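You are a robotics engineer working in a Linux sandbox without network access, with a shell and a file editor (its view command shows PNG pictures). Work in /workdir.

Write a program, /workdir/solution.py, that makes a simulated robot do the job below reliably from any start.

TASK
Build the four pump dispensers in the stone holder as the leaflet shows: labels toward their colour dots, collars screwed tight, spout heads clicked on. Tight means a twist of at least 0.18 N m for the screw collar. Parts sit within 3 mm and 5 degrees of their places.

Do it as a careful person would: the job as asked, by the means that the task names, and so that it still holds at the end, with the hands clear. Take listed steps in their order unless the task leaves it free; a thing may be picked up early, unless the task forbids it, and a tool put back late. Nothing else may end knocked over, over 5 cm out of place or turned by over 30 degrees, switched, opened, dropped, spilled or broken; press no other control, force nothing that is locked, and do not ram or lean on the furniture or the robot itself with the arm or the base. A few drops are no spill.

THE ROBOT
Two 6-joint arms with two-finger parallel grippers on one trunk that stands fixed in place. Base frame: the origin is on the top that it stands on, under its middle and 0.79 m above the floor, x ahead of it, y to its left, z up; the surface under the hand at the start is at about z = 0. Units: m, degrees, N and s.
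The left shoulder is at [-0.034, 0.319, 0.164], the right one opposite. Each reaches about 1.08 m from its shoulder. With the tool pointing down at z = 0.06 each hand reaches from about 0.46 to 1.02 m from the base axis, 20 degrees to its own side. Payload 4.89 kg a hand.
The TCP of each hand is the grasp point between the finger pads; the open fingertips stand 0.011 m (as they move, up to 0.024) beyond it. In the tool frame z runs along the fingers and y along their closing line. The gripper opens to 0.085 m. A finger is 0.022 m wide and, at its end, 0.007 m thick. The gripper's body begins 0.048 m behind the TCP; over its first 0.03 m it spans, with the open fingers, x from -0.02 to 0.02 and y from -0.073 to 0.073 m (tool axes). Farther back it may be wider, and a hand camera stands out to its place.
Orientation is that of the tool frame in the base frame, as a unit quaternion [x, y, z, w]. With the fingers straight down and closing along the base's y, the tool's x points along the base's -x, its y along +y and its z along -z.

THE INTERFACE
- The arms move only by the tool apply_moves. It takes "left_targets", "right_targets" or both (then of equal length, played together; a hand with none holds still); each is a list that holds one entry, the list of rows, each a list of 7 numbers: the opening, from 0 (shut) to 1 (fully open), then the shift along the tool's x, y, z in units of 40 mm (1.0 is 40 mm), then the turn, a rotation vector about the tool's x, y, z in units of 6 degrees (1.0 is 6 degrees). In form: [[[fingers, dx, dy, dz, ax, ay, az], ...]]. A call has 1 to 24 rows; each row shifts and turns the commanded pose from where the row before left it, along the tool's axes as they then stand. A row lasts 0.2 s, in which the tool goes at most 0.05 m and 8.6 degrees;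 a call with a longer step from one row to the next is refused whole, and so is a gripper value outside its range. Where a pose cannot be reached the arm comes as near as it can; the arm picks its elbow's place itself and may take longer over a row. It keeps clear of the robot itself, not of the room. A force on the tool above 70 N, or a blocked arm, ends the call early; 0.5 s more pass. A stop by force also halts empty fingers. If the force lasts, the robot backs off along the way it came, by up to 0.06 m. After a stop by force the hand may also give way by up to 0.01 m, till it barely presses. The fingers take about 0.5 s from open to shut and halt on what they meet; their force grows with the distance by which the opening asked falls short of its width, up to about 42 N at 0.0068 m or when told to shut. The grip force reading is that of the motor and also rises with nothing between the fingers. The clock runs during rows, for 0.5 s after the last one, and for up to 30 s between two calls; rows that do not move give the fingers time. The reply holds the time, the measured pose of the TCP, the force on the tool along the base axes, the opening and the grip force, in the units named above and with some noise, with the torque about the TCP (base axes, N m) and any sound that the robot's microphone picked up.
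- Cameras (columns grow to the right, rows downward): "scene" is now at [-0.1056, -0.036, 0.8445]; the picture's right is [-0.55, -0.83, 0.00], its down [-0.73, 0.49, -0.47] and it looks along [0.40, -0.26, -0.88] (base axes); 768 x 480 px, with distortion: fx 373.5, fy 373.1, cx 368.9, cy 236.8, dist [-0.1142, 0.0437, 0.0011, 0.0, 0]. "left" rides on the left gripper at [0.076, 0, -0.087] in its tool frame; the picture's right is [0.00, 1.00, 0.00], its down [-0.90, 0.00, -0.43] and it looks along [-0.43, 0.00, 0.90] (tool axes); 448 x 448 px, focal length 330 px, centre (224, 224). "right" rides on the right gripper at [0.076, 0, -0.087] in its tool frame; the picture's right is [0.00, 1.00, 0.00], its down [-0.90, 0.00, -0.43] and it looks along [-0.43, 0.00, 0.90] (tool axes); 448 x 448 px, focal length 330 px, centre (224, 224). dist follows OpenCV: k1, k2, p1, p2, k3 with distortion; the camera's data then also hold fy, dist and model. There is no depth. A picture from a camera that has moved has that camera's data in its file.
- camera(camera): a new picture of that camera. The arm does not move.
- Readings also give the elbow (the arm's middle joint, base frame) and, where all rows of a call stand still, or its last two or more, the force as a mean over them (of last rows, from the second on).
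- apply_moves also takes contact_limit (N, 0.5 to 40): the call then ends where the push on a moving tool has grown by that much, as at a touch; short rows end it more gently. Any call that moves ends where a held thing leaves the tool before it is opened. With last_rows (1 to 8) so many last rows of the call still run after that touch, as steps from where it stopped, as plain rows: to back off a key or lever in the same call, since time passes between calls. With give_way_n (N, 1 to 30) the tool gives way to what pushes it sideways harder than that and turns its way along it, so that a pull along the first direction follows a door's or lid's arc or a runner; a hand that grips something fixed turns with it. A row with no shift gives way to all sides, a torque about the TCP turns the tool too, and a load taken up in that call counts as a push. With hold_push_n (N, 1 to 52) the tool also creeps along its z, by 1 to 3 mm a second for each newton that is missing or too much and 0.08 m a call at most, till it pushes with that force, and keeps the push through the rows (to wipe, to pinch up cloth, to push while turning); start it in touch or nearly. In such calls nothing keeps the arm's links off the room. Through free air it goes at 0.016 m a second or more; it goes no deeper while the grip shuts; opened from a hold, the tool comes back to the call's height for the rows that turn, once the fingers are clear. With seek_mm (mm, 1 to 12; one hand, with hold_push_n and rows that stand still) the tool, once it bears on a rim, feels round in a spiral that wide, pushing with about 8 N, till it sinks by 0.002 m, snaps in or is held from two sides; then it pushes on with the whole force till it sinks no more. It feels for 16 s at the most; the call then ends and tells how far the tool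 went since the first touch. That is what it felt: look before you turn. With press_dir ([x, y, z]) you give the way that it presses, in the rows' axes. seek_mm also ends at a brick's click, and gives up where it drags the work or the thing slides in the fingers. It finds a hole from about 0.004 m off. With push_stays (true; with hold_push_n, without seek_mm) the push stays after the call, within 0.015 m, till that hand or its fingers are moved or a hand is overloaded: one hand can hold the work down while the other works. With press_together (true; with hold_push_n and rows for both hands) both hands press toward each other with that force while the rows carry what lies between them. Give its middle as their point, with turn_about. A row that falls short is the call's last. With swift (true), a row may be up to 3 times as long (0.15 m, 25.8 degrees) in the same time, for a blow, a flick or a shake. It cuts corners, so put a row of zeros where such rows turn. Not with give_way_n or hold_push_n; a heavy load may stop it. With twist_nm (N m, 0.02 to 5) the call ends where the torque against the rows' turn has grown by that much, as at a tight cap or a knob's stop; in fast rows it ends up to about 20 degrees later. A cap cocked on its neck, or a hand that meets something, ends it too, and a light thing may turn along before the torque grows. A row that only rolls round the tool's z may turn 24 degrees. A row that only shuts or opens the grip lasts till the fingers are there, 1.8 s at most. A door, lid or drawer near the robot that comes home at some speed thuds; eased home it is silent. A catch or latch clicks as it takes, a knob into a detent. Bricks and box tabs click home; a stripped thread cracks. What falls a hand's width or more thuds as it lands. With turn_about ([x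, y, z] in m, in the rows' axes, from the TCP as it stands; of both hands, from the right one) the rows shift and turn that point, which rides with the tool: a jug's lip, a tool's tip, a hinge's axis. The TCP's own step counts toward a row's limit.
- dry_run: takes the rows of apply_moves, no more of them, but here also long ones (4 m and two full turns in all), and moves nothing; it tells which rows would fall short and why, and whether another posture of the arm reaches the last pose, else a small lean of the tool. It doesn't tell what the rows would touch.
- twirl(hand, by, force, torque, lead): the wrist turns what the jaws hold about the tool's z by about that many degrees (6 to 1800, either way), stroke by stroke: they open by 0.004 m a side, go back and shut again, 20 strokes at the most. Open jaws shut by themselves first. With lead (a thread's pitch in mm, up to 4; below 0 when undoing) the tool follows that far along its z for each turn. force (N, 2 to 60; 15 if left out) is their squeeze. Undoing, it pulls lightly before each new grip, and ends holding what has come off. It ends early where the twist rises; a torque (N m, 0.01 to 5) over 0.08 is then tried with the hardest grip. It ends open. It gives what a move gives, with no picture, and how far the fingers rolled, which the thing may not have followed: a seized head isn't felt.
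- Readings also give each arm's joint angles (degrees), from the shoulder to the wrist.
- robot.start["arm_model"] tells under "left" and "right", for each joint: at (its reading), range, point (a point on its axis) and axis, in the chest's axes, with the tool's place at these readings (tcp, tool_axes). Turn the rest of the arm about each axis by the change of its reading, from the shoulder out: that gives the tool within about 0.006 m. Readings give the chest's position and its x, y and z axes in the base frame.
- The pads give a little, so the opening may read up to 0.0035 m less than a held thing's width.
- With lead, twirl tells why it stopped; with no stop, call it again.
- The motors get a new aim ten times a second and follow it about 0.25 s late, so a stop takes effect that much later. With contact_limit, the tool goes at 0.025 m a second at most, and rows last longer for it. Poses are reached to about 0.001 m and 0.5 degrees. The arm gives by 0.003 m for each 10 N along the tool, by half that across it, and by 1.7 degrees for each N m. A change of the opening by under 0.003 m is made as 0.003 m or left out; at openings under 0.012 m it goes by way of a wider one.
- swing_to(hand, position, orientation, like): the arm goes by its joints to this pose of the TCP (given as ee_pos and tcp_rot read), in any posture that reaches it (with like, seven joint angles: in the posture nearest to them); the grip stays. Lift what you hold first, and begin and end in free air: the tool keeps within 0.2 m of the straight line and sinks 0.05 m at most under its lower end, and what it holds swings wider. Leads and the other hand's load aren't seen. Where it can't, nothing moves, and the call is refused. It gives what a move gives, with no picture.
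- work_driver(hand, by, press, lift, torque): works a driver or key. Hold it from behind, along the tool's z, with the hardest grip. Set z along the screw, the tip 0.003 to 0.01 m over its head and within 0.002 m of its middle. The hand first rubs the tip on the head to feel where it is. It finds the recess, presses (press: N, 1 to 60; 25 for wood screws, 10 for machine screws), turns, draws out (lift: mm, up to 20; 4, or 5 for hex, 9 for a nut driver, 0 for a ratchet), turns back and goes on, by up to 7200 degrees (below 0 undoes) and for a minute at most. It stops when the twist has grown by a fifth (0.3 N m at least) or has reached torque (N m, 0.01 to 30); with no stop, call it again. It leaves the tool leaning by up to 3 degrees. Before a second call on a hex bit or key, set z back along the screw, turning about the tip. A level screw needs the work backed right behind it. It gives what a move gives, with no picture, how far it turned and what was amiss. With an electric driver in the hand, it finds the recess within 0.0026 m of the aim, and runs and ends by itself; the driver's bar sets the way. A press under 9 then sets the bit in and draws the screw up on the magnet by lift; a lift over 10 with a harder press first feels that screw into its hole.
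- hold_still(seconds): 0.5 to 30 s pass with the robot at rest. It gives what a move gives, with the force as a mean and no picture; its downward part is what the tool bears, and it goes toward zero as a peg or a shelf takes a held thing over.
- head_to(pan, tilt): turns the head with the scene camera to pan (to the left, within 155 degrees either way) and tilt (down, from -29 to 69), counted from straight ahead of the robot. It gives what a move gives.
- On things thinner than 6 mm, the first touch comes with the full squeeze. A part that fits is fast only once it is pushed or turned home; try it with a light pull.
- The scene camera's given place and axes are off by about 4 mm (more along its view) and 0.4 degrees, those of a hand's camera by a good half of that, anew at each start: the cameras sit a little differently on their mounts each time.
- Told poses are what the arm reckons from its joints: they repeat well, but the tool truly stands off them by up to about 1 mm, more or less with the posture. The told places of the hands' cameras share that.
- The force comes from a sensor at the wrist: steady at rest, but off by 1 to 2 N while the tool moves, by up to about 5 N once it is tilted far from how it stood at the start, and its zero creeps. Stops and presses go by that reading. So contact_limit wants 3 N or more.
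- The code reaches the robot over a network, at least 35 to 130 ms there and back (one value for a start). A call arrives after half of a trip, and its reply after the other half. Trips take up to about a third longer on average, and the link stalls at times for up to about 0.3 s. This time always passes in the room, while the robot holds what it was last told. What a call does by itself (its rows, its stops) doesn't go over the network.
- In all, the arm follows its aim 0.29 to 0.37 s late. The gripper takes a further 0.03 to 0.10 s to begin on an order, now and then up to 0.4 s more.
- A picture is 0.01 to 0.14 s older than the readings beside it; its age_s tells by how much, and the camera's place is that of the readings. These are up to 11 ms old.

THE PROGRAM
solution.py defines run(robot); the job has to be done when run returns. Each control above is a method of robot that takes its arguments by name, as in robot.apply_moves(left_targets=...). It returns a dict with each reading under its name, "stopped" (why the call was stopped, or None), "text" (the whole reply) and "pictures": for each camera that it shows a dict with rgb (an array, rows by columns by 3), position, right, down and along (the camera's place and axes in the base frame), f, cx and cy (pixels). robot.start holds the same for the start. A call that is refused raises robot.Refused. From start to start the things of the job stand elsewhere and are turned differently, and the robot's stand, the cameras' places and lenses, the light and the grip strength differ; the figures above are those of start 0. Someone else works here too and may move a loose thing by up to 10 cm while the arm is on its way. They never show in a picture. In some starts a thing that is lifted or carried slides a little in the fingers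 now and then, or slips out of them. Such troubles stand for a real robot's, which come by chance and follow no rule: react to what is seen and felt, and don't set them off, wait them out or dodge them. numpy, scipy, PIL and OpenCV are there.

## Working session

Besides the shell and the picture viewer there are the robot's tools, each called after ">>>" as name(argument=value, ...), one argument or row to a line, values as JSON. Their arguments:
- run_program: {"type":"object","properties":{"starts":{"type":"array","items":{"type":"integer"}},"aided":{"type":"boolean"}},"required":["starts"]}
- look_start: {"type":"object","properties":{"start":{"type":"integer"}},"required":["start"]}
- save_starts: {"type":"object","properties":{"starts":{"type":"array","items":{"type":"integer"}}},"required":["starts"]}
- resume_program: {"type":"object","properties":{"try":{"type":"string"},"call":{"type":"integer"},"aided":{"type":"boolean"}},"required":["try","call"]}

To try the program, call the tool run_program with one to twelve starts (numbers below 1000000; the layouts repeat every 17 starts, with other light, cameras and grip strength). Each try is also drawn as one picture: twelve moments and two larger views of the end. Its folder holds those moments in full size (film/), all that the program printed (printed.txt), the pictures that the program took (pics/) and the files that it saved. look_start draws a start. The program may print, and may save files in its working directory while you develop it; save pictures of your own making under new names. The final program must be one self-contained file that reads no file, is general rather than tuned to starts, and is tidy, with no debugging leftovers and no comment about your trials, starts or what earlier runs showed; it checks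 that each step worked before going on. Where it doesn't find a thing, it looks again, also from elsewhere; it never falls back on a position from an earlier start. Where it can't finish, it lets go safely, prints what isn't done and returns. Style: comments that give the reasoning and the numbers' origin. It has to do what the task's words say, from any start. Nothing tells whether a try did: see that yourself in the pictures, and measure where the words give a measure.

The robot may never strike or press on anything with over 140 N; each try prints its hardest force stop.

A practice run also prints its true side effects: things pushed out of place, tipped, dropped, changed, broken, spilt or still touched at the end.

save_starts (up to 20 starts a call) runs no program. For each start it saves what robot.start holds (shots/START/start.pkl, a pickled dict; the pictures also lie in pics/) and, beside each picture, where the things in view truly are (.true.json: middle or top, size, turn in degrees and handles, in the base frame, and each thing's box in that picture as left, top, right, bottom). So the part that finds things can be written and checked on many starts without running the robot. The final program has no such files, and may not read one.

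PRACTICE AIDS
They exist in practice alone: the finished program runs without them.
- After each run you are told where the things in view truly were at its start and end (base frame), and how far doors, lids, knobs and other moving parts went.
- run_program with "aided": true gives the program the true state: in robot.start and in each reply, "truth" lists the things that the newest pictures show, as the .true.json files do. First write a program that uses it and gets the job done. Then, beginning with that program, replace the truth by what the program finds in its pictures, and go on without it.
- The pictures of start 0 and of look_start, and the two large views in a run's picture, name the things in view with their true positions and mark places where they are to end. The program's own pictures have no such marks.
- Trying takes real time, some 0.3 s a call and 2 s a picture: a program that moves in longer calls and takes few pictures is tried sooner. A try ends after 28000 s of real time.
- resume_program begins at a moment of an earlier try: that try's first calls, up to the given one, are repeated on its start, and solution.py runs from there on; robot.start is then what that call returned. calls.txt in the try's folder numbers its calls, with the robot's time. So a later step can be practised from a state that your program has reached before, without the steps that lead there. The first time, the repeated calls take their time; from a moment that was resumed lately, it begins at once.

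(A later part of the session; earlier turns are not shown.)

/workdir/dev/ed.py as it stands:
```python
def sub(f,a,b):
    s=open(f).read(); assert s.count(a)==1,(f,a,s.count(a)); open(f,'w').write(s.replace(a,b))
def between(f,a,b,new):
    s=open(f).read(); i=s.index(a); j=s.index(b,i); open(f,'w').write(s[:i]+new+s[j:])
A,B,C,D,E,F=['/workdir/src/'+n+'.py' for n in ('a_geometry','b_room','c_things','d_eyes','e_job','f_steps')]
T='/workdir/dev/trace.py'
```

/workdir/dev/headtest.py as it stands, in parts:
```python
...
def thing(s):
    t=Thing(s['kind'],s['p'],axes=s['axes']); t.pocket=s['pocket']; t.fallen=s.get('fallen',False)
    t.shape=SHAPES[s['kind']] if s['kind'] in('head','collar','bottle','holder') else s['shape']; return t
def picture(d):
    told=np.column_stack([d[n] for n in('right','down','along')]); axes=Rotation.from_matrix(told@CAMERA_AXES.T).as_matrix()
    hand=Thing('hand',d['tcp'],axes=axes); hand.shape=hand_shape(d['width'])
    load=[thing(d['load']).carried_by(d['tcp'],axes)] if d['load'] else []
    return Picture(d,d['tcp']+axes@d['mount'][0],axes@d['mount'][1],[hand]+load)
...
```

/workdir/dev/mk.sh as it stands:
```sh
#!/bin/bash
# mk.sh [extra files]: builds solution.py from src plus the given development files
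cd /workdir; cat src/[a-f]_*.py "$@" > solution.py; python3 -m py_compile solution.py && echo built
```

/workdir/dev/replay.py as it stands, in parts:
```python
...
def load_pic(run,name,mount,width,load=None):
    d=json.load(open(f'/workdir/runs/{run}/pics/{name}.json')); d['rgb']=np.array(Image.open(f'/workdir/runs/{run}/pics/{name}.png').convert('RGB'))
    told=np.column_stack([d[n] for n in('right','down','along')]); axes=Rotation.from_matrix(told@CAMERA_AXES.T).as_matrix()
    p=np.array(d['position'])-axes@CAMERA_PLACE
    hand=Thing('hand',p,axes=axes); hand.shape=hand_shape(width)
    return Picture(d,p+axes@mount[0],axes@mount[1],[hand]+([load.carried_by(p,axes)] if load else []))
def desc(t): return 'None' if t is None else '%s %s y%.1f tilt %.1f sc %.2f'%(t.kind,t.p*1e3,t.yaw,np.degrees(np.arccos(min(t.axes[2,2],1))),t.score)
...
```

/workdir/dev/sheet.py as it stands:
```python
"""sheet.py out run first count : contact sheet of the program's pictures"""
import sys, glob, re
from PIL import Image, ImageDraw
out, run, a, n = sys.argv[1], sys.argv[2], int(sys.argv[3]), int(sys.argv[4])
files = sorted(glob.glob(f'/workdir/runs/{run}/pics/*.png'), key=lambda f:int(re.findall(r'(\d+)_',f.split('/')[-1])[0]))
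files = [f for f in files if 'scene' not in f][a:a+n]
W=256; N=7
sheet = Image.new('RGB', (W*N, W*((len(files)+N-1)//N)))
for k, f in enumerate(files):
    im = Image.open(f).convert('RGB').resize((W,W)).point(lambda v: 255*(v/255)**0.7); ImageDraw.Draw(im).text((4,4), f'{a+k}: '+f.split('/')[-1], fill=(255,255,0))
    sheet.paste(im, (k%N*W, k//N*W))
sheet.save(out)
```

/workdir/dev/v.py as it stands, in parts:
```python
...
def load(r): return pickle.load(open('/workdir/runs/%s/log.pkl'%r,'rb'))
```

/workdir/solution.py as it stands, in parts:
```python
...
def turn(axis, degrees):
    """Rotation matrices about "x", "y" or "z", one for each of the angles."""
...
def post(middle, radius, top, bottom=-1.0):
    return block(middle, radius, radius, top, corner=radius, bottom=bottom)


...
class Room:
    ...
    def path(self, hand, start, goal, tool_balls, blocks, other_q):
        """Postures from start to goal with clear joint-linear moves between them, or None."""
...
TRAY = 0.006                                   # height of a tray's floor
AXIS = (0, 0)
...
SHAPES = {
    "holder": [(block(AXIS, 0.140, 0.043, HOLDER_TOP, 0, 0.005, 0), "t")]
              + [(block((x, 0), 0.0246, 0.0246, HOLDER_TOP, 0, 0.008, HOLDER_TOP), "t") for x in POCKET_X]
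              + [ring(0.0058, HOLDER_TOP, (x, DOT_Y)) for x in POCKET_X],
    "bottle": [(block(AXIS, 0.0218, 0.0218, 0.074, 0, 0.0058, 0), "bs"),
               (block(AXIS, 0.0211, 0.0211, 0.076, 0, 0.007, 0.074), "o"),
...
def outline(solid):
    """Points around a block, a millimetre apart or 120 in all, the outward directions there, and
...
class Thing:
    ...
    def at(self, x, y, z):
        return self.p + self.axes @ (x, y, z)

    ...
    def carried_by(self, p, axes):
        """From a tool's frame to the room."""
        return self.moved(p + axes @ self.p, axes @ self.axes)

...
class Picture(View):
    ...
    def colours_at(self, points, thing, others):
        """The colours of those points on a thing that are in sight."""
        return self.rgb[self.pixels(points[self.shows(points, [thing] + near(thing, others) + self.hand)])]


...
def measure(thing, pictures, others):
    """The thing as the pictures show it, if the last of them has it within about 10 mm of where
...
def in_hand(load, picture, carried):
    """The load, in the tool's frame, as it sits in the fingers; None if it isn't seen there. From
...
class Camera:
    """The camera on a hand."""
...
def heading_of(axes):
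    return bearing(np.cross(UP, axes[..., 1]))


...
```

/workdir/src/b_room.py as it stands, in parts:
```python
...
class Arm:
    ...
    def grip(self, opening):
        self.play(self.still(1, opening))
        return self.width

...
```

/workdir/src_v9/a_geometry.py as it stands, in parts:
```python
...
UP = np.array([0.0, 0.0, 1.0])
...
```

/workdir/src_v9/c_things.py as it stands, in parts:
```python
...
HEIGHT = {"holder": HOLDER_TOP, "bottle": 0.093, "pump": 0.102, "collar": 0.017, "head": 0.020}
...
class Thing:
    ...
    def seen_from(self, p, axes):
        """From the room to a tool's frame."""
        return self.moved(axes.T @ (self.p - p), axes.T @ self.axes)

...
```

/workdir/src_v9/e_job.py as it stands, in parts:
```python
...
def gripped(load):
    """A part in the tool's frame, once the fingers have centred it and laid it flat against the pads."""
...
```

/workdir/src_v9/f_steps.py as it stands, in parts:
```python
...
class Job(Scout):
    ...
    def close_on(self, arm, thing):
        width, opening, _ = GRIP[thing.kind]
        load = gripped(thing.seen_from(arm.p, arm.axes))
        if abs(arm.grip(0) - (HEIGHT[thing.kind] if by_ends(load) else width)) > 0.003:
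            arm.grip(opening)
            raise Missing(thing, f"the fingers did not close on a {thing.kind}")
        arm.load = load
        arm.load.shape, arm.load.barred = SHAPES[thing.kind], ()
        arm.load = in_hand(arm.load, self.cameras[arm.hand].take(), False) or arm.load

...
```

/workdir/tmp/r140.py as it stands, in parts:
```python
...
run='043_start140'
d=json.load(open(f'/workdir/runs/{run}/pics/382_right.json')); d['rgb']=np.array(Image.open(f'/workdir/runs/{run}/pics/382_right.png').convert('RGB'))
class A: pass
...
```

View /workdir/tmp/o.png

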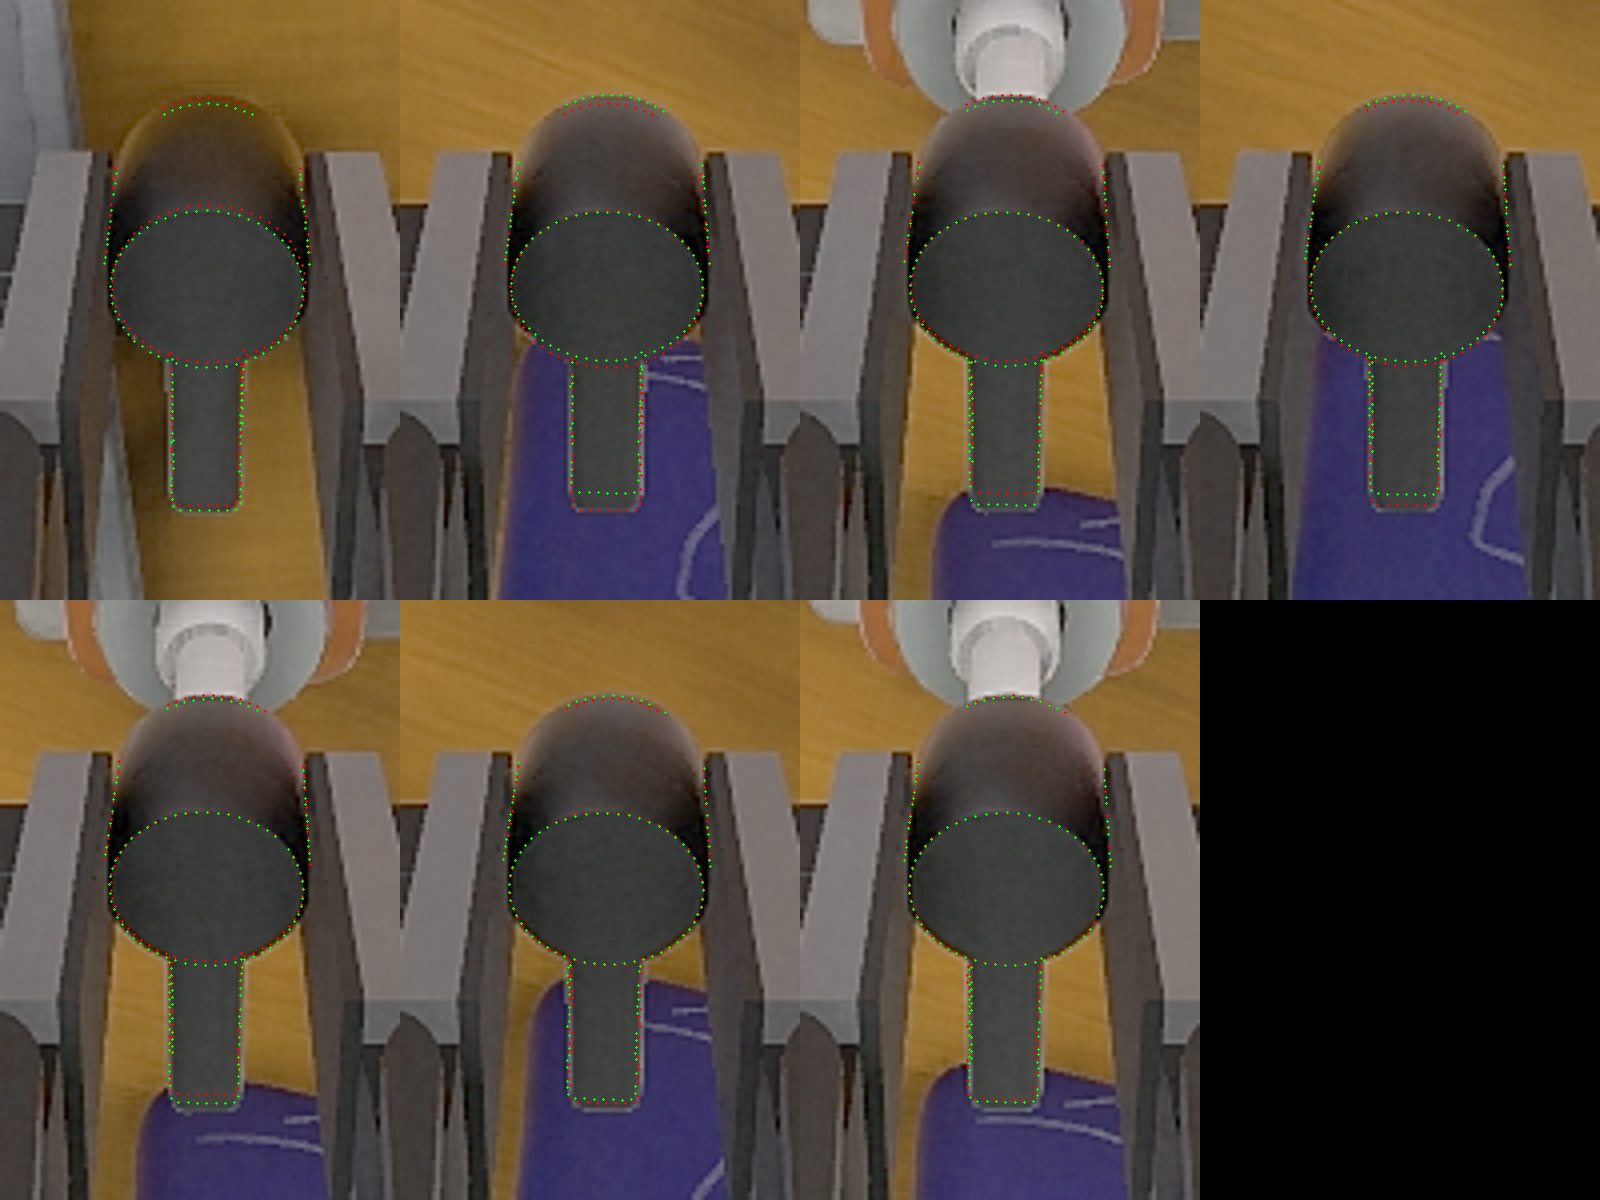

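```bash
cd /workdir && ls runs/043_start140/pics | head -24 | tr '\n' ' '; ls runs/043_start140/pics | grep right.png | head -5; ls -la tmp/heads.pkl; OMP_NUM_THREADS=1 python3 - <<'E'
import pickle,collections
D=pickle.load(open('/workdir/tmp/heads.pkl','rb')); print(collections.Counter((d['case'],d['tag']) for d in D)); print({k:type(v) for k,v in D[0].items()}); print(D[0]['true'])
E
ls runs/*/log.pkl | wc -l
```

```text
000_left.json 000_left.png 000_right.json 000_right.png 000_scene.json 000_scene.png 009_left.json 009_left.png 012_left.json 012_left.png 014_left.json 014_left.png 016_left.json 016_left.png 019_left.json 019_left.png 022_left.json 022_left.png 024_left.json 024_left.png 027_left.json 027_left.png 029_left.json 029_left.png 000_right.png
042_right.png
045_right.png
060_right.png
063_right.png
-rw-r--r-- 1 agent agent 331932974 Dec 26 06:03 tmp/heads.pkl
Counter({('loose', 'pick'): 218, ('held', 'close_on'): 103, ('held', 'peek'): 93, ('held', 'place'): 63, ('fitted', 'sight'): 62, ('fitted', 'straighten'): 6})
{'position': <class 'numpy.ndarray'>, 'right': <class 'numpy.ndarray'>, 'down': <class 'numpy.ndarray'>, 'along': <class 'numpy.ndarray'>, 'f': <class 'float'>, 'cx': <class 'float'>, 'cy': <class 'float'>, 'age_s': <class 'float'>, 'rgb': <class 'numpy.ndarray'>, 'truth': <class 'list'>, 'hand': <class 'str'>, 'tcp': <class 'numpy.ndarray'>, 'axes': <class 'numpy.ndarray'>, 'width': <class 'float'>, 'q': <class 'numpy.ndarray'>, 'mount': <class 'tuple'>, 'load': <class 'NoneType'>, 'things': <class 'list'>, 'call': <class 'int'>, 'tag': <class 'str'>, 'run': <class 'str'>, 'n': <class 'int'>, 'case': <class 'str'>, 'index': <class 'int'>, 'true': <class 'dict'>}
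{'name': 'spout head', 'centre': [0.202, -0.14, 0.01], 'size': [0.02, 0.04, 0.02], 'yaw': 119.0, 'tilt': 0, 'foot_top_z': [0.0, 0.02]}
44
```

```bash
cd /workdir && sed -i 's/pics\/382_right/pics\/000_right/g' tmp/r140.py && OMP_NUM_THREADS=1 python3 tmp/r140.py; sed -i "s/'000_right'/'000_right'/" tmp/r140.py; python3 - <<'E'
import json
for n in (382,385,391,395,399,405,408,416,420,427,430,433,438,441,445,452):
    d=json.load(open(f'/workdir/runs/043_start140/pics/{n}_right.json')); print(n,d['position'],d['age_s'])
E
```

```text
0.9738571451261719 [ 0.9 -0.8  0.6]
head [307.9  13.5   0. ] y85.0 tilt 0.0 sc 0.85
head [308.1  13.5   0. ] y85.3 tilt 0.0 sc 0.84
tool [308.3  12.6  34.5] [308.1  13.5  27. ]
391 tool [308.3  12.6  34.5] load [ 0.3  0.  34.4] -> (array([-0.6,  0.1, 34.6]), 'head [308.9  12.5  -0.1] y85.8 tilt 0.6 sc 0.68')
395 tool [ 398.4 -418.7  189.8] load [-0.6  0.1 34.6] -> (array([ 0.5,  0.3, 35.2]), 'head [ 398.8 -417.9  154.6] y109.9 tilt 2.4 sc 0.70')
399 tool [ 363.5 -432.4  171.4] load [ 0.5  0.3 35.2] -> (array([ 0.1,  0.4, 34.4]), 'head [ 364.  -431.7  137. ] y109.1 tilt 1.9 sc 0.75')
405 tool [ 410.5 -413.2  190.8] load [ 0.1  0.4 34.4] -> (array([ 0.7,  0.5, 34.8]), 'head [ 410.9 -412.6  156. ] y110.3 tilt 1.9 sc 0.72')
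408 tool [ 363.5 -431.9  171.6] load [ 0.7  0.5 34.8] -> (array([ 0.5,  0.4, 34.1]), 'head [ 364.  -431.7  137.4] y109.1 tilt 1.2 sc 0.80')
416 tool [ 382.1 -423.9  191.9] load [ 0.5  0.4 34.1] -> (array([ 1.2,  0.4, 33.7]), 'head [ 381.7 -424.2  158.2] y109.2 tilt 1.9 sc 0.72')
420 tool [ 363.  -431.1  172.8] load [ 1.2  0.4 33.7] -> (array([ 1.1,  0.4, 33.6]), 'head [ 363.4 -431.   139.2] y110.2 tilt 0.9 sc 0.82')
382 [0.2302, 0.019, 0.2435] 0.037
385 [0.2319, 0.0186, 0.1505] 0.032
391 [0.2325, 0.0185, 0.1214] 0.024
395 [0.325, -0.4465, 0.2745] 0.018
399 [0.2898, -0.4585, 0.2564] 0.036
405 [0.3365, -0.4411, 0.275] 0.022
408 [0.2892, -0.4572, 0.2563] 0.031
416 [0.3085, -0.4497, 0.2771] 0.026
420 [0.2881, -0.4584, 0.2564] 0.031
427 [0.2881, -0.4583, 0.2764] 0.049
430 [0.3361, -0.1242, 0.2417] 0.028
433 [0.3391, -0.1224, 0.1563] 0.044
438 [0.3376, -0.1231, 0.1211] 0.031
441 [0.267, -0.2489, 0.2761] 0.023
445 [0.2146, -0.2684, 0.2527] 0.02
452 [0.2145, -0.2696, 0.2672] 0.043
```

```bash
cd /workdir && cat > tmp/r140b.py <<'E'
import sys; sys.path.insert(0,'/workdir/dev')
from replay import *
import solution
def fu(thing,picture,others):
    around, outward, _ = outline(SHAPES[thing.kind][0][0])
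    P=thing.p + (around + 0.005 * outward) @ thing.axes.T
    ground = picture.colours_at(P, thing, others)
    grey = ground.min(1) > 0.6 * ground.max(1); print('    floor_under',desc(thing),grey.sum(),len(grey))
    return TRAY if grey.sum() > 0.66 * len(grey) else 0.0
solution.floor_under=fu
for run,a,b in (('043_start140','382','385'),('041_start123','370','373')):
  d=json.load(open(f'/workdir/runs/{run}/pics/000_right.json')); d['rgb']=np.array(Image.open(f'/workdir/runs/{run}/pics/000_right.png').convert('RGB'))
  class A: pass
  arm=A(); arm.robot=A(); arm.hand='right'; arm.width=0.0853; arm.robot.start={'pictures':{'right':d}}
  c=Camera(arm); mount=(c.place,c.axes)
  p1=load_pic(run,a+'_right',mount,0.085); p2=load_pic(run,b+'_right',mount,0.036)
  for z in (-0.001,0.003,0.006):
    h=Thing('head',[0.308,0.0135,z],85)
    h=measure(h,[p1],[]); print(desc(h)); h=measure(h,[p1,p2],[]); print(desc(h))
  print([ (n,json.load(open(f'/workdir/runs/{run}/pics/{n}_right.json'))['position'][2]) for n in sorted(int(f[:3]) for f in __import__('os').listdir(f'/workdir/runs/{run}/pics') if f.endswith('right.json')) if int(a)<=n<int(a)+50])
E
OMP_NUM_THREADS=1 python3 tmp/r140b.py; grep -n "PICK #312" -A16 runs/042_start123/printed.txt
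```

```text
    floor_under head [308.5  13.5  -1.8] y85.3 tilt 0.0 sc 0.72 10 53
head [307.9  13.4   0. ] y85.1 tilt 0.0 sc 0.85
    floor_under head [307.7  13.3   1. ] y86.4 tilt 0.0 sc 0.79 8 47
head [308.1  13.5   0. ] y85.3 tilt 0.0 sc 0.85
    floor_under head [306.6  13.2   4.8] y85.0 tilt 0.0 sc 0.85 11 52
head [307.9  13.6   0. ] y84.9 tilt 0.0 sc 0.81
    floor_under head [307.6  13.3   1.1] y86.2 tilt 0.0 sc 0.79 8 47
head [308.1  13.5   0. ] y85.3 tilt 0.0 sc 0.85
    floor_under head [305.8  13.2   7.2] y84.9 tilt 0.0 sc 0.87 10 52
head [307.9  13.5   0. ] y85.0 tilt 0.0 sc 0.85
    floor_under head [307.6  13.3   1.1] y86.3 tilt 0.0 sc 0.78 8 47
head [308.1  13.5   0. ] y85.3 tilt 0.0 sc 0.84
[(382, 0.2435), (385, 0.1505), (391, 0.1214), (395, 0.2745), (399, 0.2564), (405, 0.275), (408, 0.2563), (416, 0.2771), (420, 0.2564), (427, 0.2764), (430, 0.2417)]
    floor_under head [309.4  14.3   0.1] y85.1 tilt 0.0 sc 0.69 12 54
head [309.3  14.4   0. ] y84.9 tilt 0.0 sc 0.75
    floor_under head [308.7  14.1   0.8] y84.9 tilt 0.0 sc 0.66 8 47
head [309.1  14.1   0. ] y85.6 tilt 0.0 sc 0.73
    floor_under head [308.2  13.9   4.2] y84.9 tilt 0.0 sc 0.80 13 54
head [309.3  14.4   0. ] y84.9 tilt 0.0 sc 0.75
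    floor_under head [308.8  14.1   0.7] y84.9 tilt 0.0 sc 0.65 8 47
head [309.1  14.1   0. ] y85.7 tilt 0.0 sc 0.73
    floor_under head [307.2  14.1   6.7] y85.0 tilt 0.0 sc 0.78 13 54
head [309.3  14.4   0. ] y85.0 tilt 0.0 sc 0.75
    floor_under head [308.8  14.1   0.6] y84.9 tilt 0.0 sc 0.61 8 47
head [309.1  14.2   0. ] y85.6 tilt 0.0 sc 0.71
[(370, 0.2423), (373, 0.15), (379, 0.1215), (383, 0.2773), (387, 0.2591), (395, 0.2784), (399, 0.2585), (408, 0.2776), (412, 0.2575)]
222:PICK #312 t1003 right head [308.1  13.6  -0.4] y85 heading 175 lean 0 cost 2 -> 0 head [ 362.7 -431.5  122.5] y110 cpu 177 real 1159
223-    measure pic[78] head moved [-0.2  0.4  0.4] 1 sc 0.84 ERR [-0.2  0.3  0. ] 1
224-    feel #315 t1014 False off [ 0.9 -0.5 -0.1] f [-0.7 -0.2  0.2] w 36.4
225-    measure pic[78, 79] head moved [-0.2 -0.   0. ] -0 sc 0.72 ERR [-0.3  0.2  0. ] 1
226-    feel #318 t1018 False off [ 0.  -0.3 -0.1] f [-0.7  0.2  0.1] w 36.4
227-    feel #319 t1020 True off [0.  0.3 3. ] f [-0.7 -0.6 -0.1] w 36.4
228-    in_hand pic80 moved [-0.4  0.2 -0. ] turn [0.1 1.6 0.9] sc 0.67 ERR [-0.6  0.4  0.6] -0
229-    in_hand pic81 moved [ 0.3  0.  -0.5] turn [-0.   0.2  0.5] sc 0.73 ERR [ 0.  -0.5 -0.6] -1 truetilt 2
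230-    measure pic[81] pump moved [ 0.1 -1.1  0. ] 0 sc 0.91 ERR [ 0.5  0.3 -0. ]
231-    feel #327 t1034 False off [ 0.2 -0.2  0.5] f [-0.5  0.1 -0.3] w 20.0
232-    in_hand pic82 moved [ 0.3  0.2 -0.4] turn [-0.1 -0.3 -0.7] sc 0.75 ERR [ 0.1 -0.1 -1.2] -0 truetilt 2
233-    feel #330 t1037 False off [0.3 0.  0.8] f [-0.4 -0.3 -0.2] w 20.0
234-    feel #332 t1040 True off [-0.4 -0.4 15.8] f [ 0.  -0.4 -1. ] w 20.0
235-      #333 t1041 apply_moves ['heard: snap']
236-    feel #333 t1041 True off [ 0.3  0.2 11.9] f [-0.1 -0.1 -1. ] w 20.0
237-    measure pic[83] head moved [-0.1 -0.   0. ] 0 sc 0.68 ERR [-0.2 -0.3 -0.5] 0 truetilt 1
238-PICK #336 t1044 right head [267.3 -99.4   5.5] y-109 heading -19 lean 0 cost 3 -> 3 head [ 292.2 -240.   122.5] y110 cpu 187 real 1214
```

```bash
cd /workdir && export OMP_NUM_THREADS=1 OPENBLAS_NUM_THREADS=1 && cat > tmp/foot.py <<'E'
import sys; sys.path.insert(0,'/workdir/dev')
from headtest import *
import solution
D=[d for d in pickle.load(open('/workdir/tmp/heads.pkl','rb')) if d['case']=='held' and d['tag']=='close_on' and d['true']['tilt']==0]
base=list(SHAPES['head'])
for r in [float(a) for a in sys.argv[1:]]:
    SHAPES['head'][:]=base
    if r>=0.0099: SHAPES['head'][:]=[(post(AXIS, 0.0099, 0.019, 0.0099-r), "sb"),base[1],base[3],base[4]]
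    else: SHAPES['head'][2]=(post(AXIS,r,0.001,0),'b')
    res=[]
    for d in D[::2]:
        pic=picture(d); tool=pic.hand[0]; load=thing(d['load'])
        if not load.carried_by(tool.p,tool.axes).upright: continue
        a=in_hand(load,pic,False)
        if a is None: continue
        b=in_hand(a,pic,True)
        if b is None: continue
        wa,wb=a.carried_by(tool.p,tool.axes),b.carried_by(tool.p,tool.axes); ahead=turn('z',heading_of(tool.axes))[:,0]
        toward=np.sign(-wa.axes[:,1]@ahead)
        res.append((toward,np.degrees(wa.axes[:,2]@ahead),np.degrees(wb.axes[:,2]@ahead),(wb.p-wa.p)@ahead*1e3,(wb.p-wa.p)[2]*1e3,(wb.at(0,-0.01,0.01)-d['true']['centre'])@ahead*1e3,(wb.p-(np.array(d['true']['centre'])+0.01*turn('z',d['true']['yaw'])[:,1]))@ahead*1e3,a.score*100,b.score*100))
    res=np.array(res); np.set_printoptions(precision=2)
    for s in (1,-1):
        R=res[res[:,0]==s,1:]; print(r,'spout',s,len(R),'mean',R.mean(0),'sd',R.std(0),flush=True)
E
echo "cols: tilt standing, tilt carried, foot shift ahead, z shift, centre err, foot err, scores"; (python3 tmp/foot.py 0.0091 0.0095 > tmp/fa.txt & python3 tmp/foot.py 0.0099 0.0103 > tmp/fb.txt; wait); cat tmp/fa.txt tmp/fb.txt
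```

```text
cols: tilt standing, tilt carried, foot shift ahead, z shift, centre err, foot err, scores
0.0091 spout 1 22 mean [-1.05 -1.03 -0.14 -0.23 -0.15  0.03 72.83 73.45] sd [0.56 0.63 0.15 0.22 0.47 0.53 2.99 2.93]
0.0091 spout -1 7 mean [-0.18 -0.45  0.04 -0.05  0.08  0.15 76.41 77.39] sd [ 1.2   1.69  0.53  0.39  0.82  0.87 11.61 10.31]
0.0095 spout 1 22 mean [-1.49 -1.69  0.07  0.02  0.2   0.5  72.5  72.62] sd [0.55 0.6  0.13 0.27 0.41 0.48 4.14 3.66]
0.0095 spout -1 7 mean [-0.91 -0.84 -0.03  0.06  0.3   0.44 73.7  73.88] sd [0.72 0.92 0.09 0.33 0.68 0.53 7.76 7.48]
0.0099 spout 1 22 mean [-0.98 -0.98 -0.13 -0.21 -0.17  0.   72.8  73.03] sd [0.36 0.33 0.13 0.25 0.45 0.48 3.67 3.67]
0.0099 spout -1 7 mean [ 0.32  0.41 -0.1  -0.07 -0.1  -0.17 81.79 82.28] sd [1.22 1.45 0.1  0.34 0.68 0.44 6.68 4.3 ]
0.0103 spout 1 22 mean [-0.69 -0.65 -0.21 -0.31 -0.35 -0.24 72.87 72.68] sd [0.41 0.37 0.14 0.25 0.49 0.52 3.97 3.73]
0.0103 spout -1 7 mean [ 0.73  0.8  -0.17 -0.18 -0.29 -0.44 83.52 84.86] sd [1.07 1.28 0.14 0.39 0.75 0.53 8.66 6.55]
```

```bash
cd /workdir && export OMP_NUM_THREADS=1 OPENBLAS_NUM_THREADS=1 && cat > tmp/foot2.py <<'E'
import sys; sys.path.insert(0,'/workdir/dev')
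from headtest import *
A=pickle.load(open('/workdir/tmp/heads.pkl','rb'))
D=[d for d in A if d['case']=='held' and d['tag']=='peek']
first={}
for d in A:
    if d['case']=='held' and d['tag']=='close_on': first.setdefault(d['run'],[]).append(d)
base=list(SHAPES['head'])
for r in [float(a) for a in sys.argv[1:]]:
    SHAPES['head'][:]=base
    if r>=0.0099: SHAPES['head'][:]=[(post(AXIS, 0.0099, 0.019, 0.0099-r), "sb"),base[1],base[3],base[4]]
    res=[]
    for d in D:
        c=[x for x in first.get(d['run'],[]) if x['n']==d['n']-1]
        if not c: continue
        c=c[0]; pc=picture(c); load=thing(c['load'])
        if not load.carried_by(pc.hand[0].p,pc.hand[0].axes).upright or c['true']['tilt']>1: continue
        a=in_hand(load,pc,False) or load
        pic=picture(d); tool=pic.hand[0]; b=in_hand(a,pic,True)
        if b is None: print('none'); continue
        # truth: the pose in the tool's frame at closing (standing upright), if it has not slid
        tc=pc.hand[0]; true=Thing('head',np.array(c['true']['centre'])+0.01*turn('z',c['true']['yaw'])[:,1]-0.01*UP,c['true']['yaw']).seen_from(tc.p,tc.axes)
        wt=true.carried_by(tool.p,tool.axes)
        if np.linalg.norm(wt.at(0,-0.01,0.01)-d['true']['centre'])>0.0025: continue
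        wb=b.carried_by(tool.p,tool.axes); ahead=turn('z',heading_of(tool.axes))[:,0]
        res.append((np.sign(-wb.axes[:,1]@ahead),np.degrees((wb.axes[:,2]-wt.axes[:,2])@ahead),(wb.p-wt.p)@ahead*1e3,(wb.p-wt.p)[2]*1e3,b.score*100))
    res=np.array(res); np.set_printoptions(precision=2)
    for s in (1,-1):
        R=res[res[:,0]==s,1:]; print(r,'spout',s,len(R),'mean',R.mean(0),'sd',R.std(0),'max foot',abs(R[:,1]).max(),flush=True)
E
echo "cols: tilt err, foot err ahead, z err, score"; (python3 tmp/foot2.py 0.0091 > tmp/fa.txt & python3 tmp/foot2.py 0.0099 > tmp/fb.txt; wait); cat tmp/fa.txt tmp/fb.txt
```

```text
cols: tilt err, foot err ahead, z err, score
0.0091 spout 1 41 mean [-1.33  0.17 -0.57 77.91] sd [0.53 0.57 0.48 3.68] max foot 1.8563337161811382
0.0091 spout -1 20 mean [-1.19 -0.06  0.05 74.08] sd [2.3  0.63 2.62 5.57] max foot 1.5153846575843593
0.0099 spout 1 41 mean [-0.74 -0.23 -0.82 77.18] sd [0.47 0.52 0.42 3.48] max foot 1.248539164334245
0.0099 spout -1 20 mean [ 0.43 -0.88 -0.22 81.74] sd [1.18 0.6  2.18 7.13] max foot 1.436410260730312
```

```bash
cd /workdir && export OMP_NUM_THREADS=1 OPENBLAS_NUM_THREADS=1 && cat > tmp/lift.py <<'E'
import sys; sys.path.insert(0,'/workdir/dev')
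from headtest import *
A=pickle.load(open('/workdir/tmp/heads.pkl','rb'))
for d in A:
    if d['case']=='held' and d['tag']=='close_on':
        w=thing(d['load']).carried_by(d['tcp'],d['axes'])
        if w.upright and abs(w.p[2]-d['true']['foot_top_z'][0])>0.0012: print(d['run'],d['n'],'thought floor %.1f'%(w.p[2]*1e3),'true',d['true']['foot_top_z'],d['true']['tilt'],'tcp z %.1f'%(d['tcp'][2]*1e3))
E
python3 tmp/lift.py; python3 - <<'E'
import sys; sys.path.insert(0,'/workdir/dev')
from ed import *
sub(F,'''        load = gripped(thing.seen_from(arm.p, arm.axes))
        if abs(arm.grip(0) - (HEIGHT''','''        arm.grip(0)
        load = gripped(thing.seen_from(arm.p, arm.axes))   # only now: closing over a rim may lift the hand
        if abs(arm.width - (HEIGHT''')
E
cat runs/043_start128/printed.txt; python3 dev/sheet.py tmp/s.png 043_start128 82 35
```

```text
025_start6 84 thought floor 6.0 true [0.0, 0.02] 0 tcp z 35.5
025_start6 96 thought floor 6.0 true [0.0, 0.02] 0 tcp z 35.0
033_start5 15 thought floor 2.3 true [0.0, 0.021] 0 tcp z 34.4
037_start106 78 thought floor 3.1 true [0.0, 0.021] 3 tcp z 32.9
Trouble: a head slipped out of the fingers.
Trouble: a head has been turned.
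All four dispensers are built.
```

View /workdir/tmp/s.png

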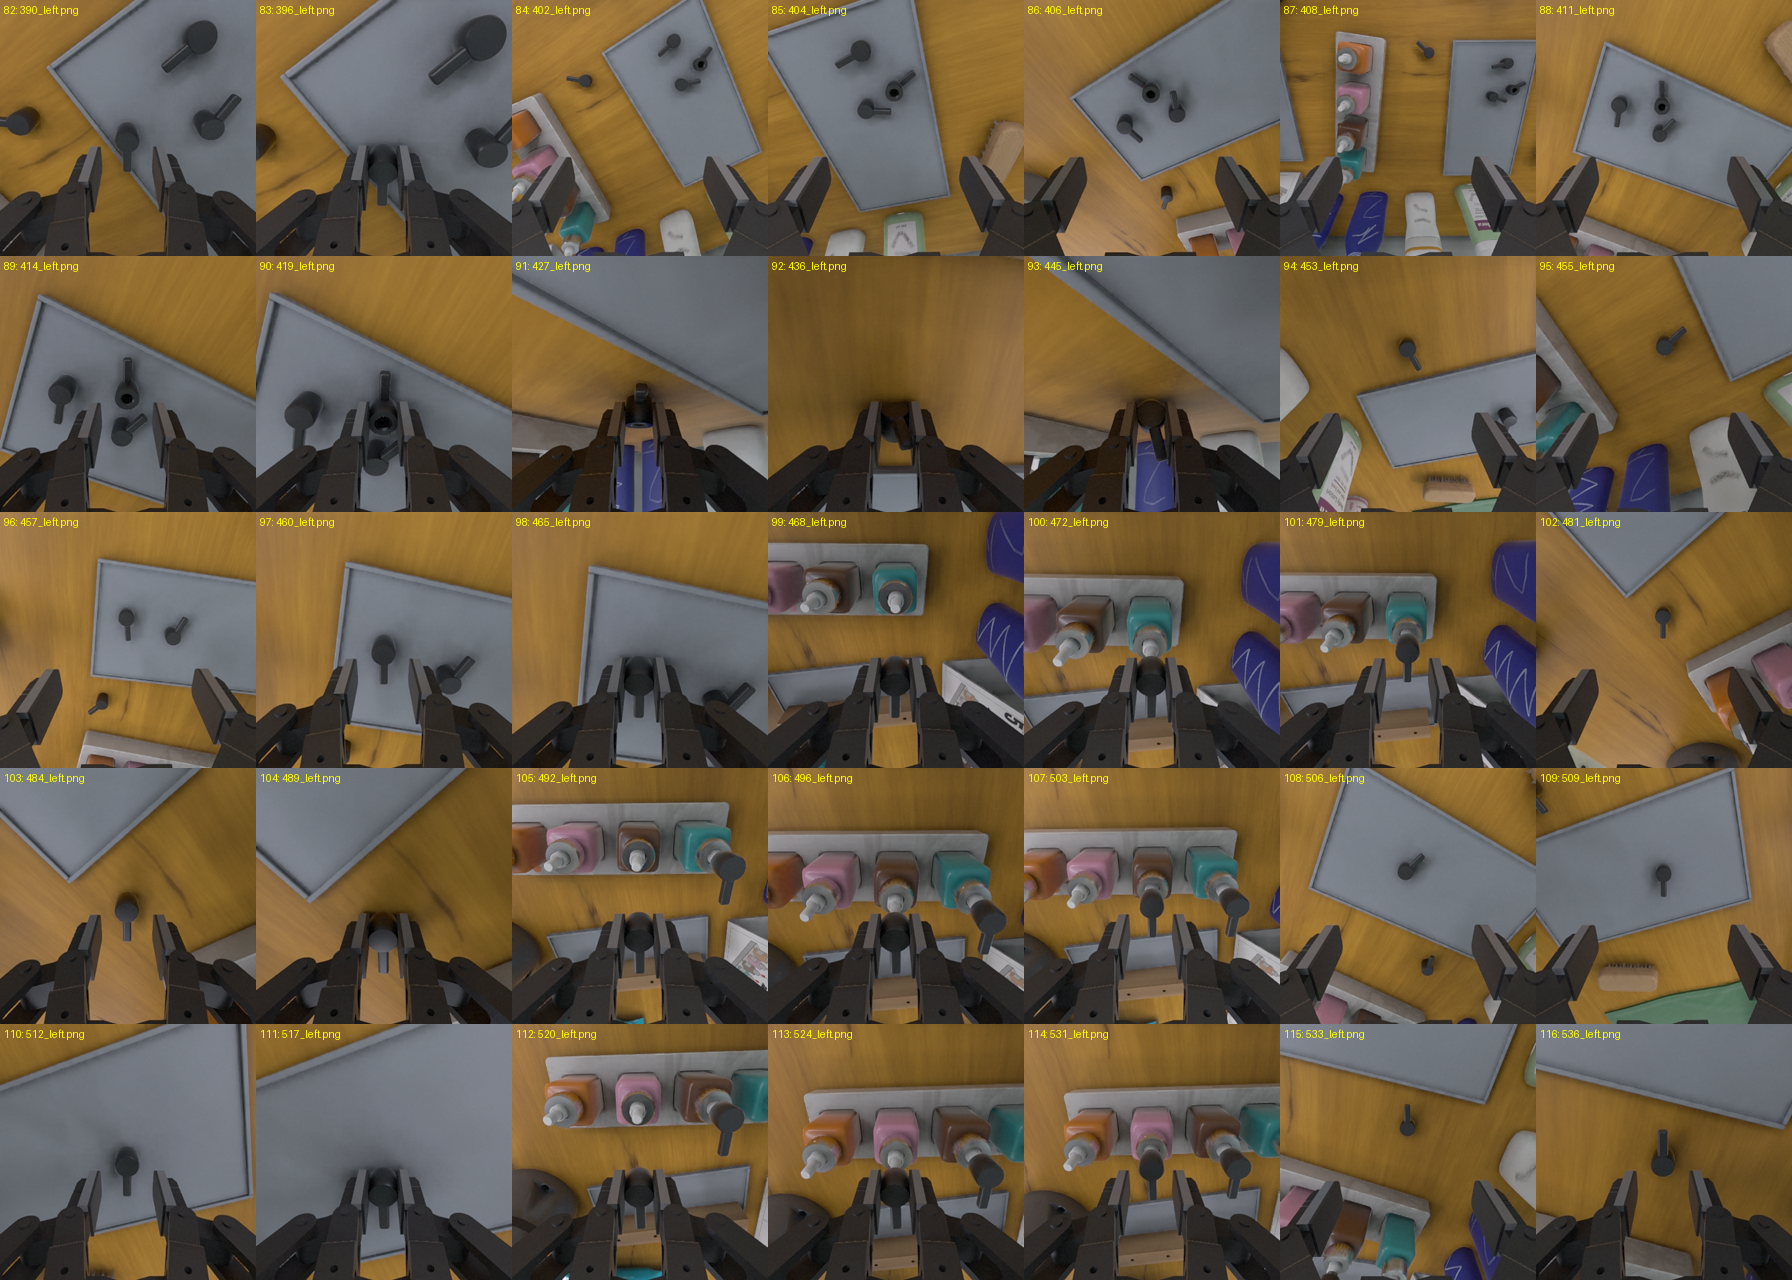

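```bash
cd /workdir && dev/mk.sh && md5sum solution.py && awk 'length>120' solution.py | wc -l; cp -r src src_v10
```

```text
built
08d26a4c684cdbb917ff3745d5bb12df  solution.py
0
```

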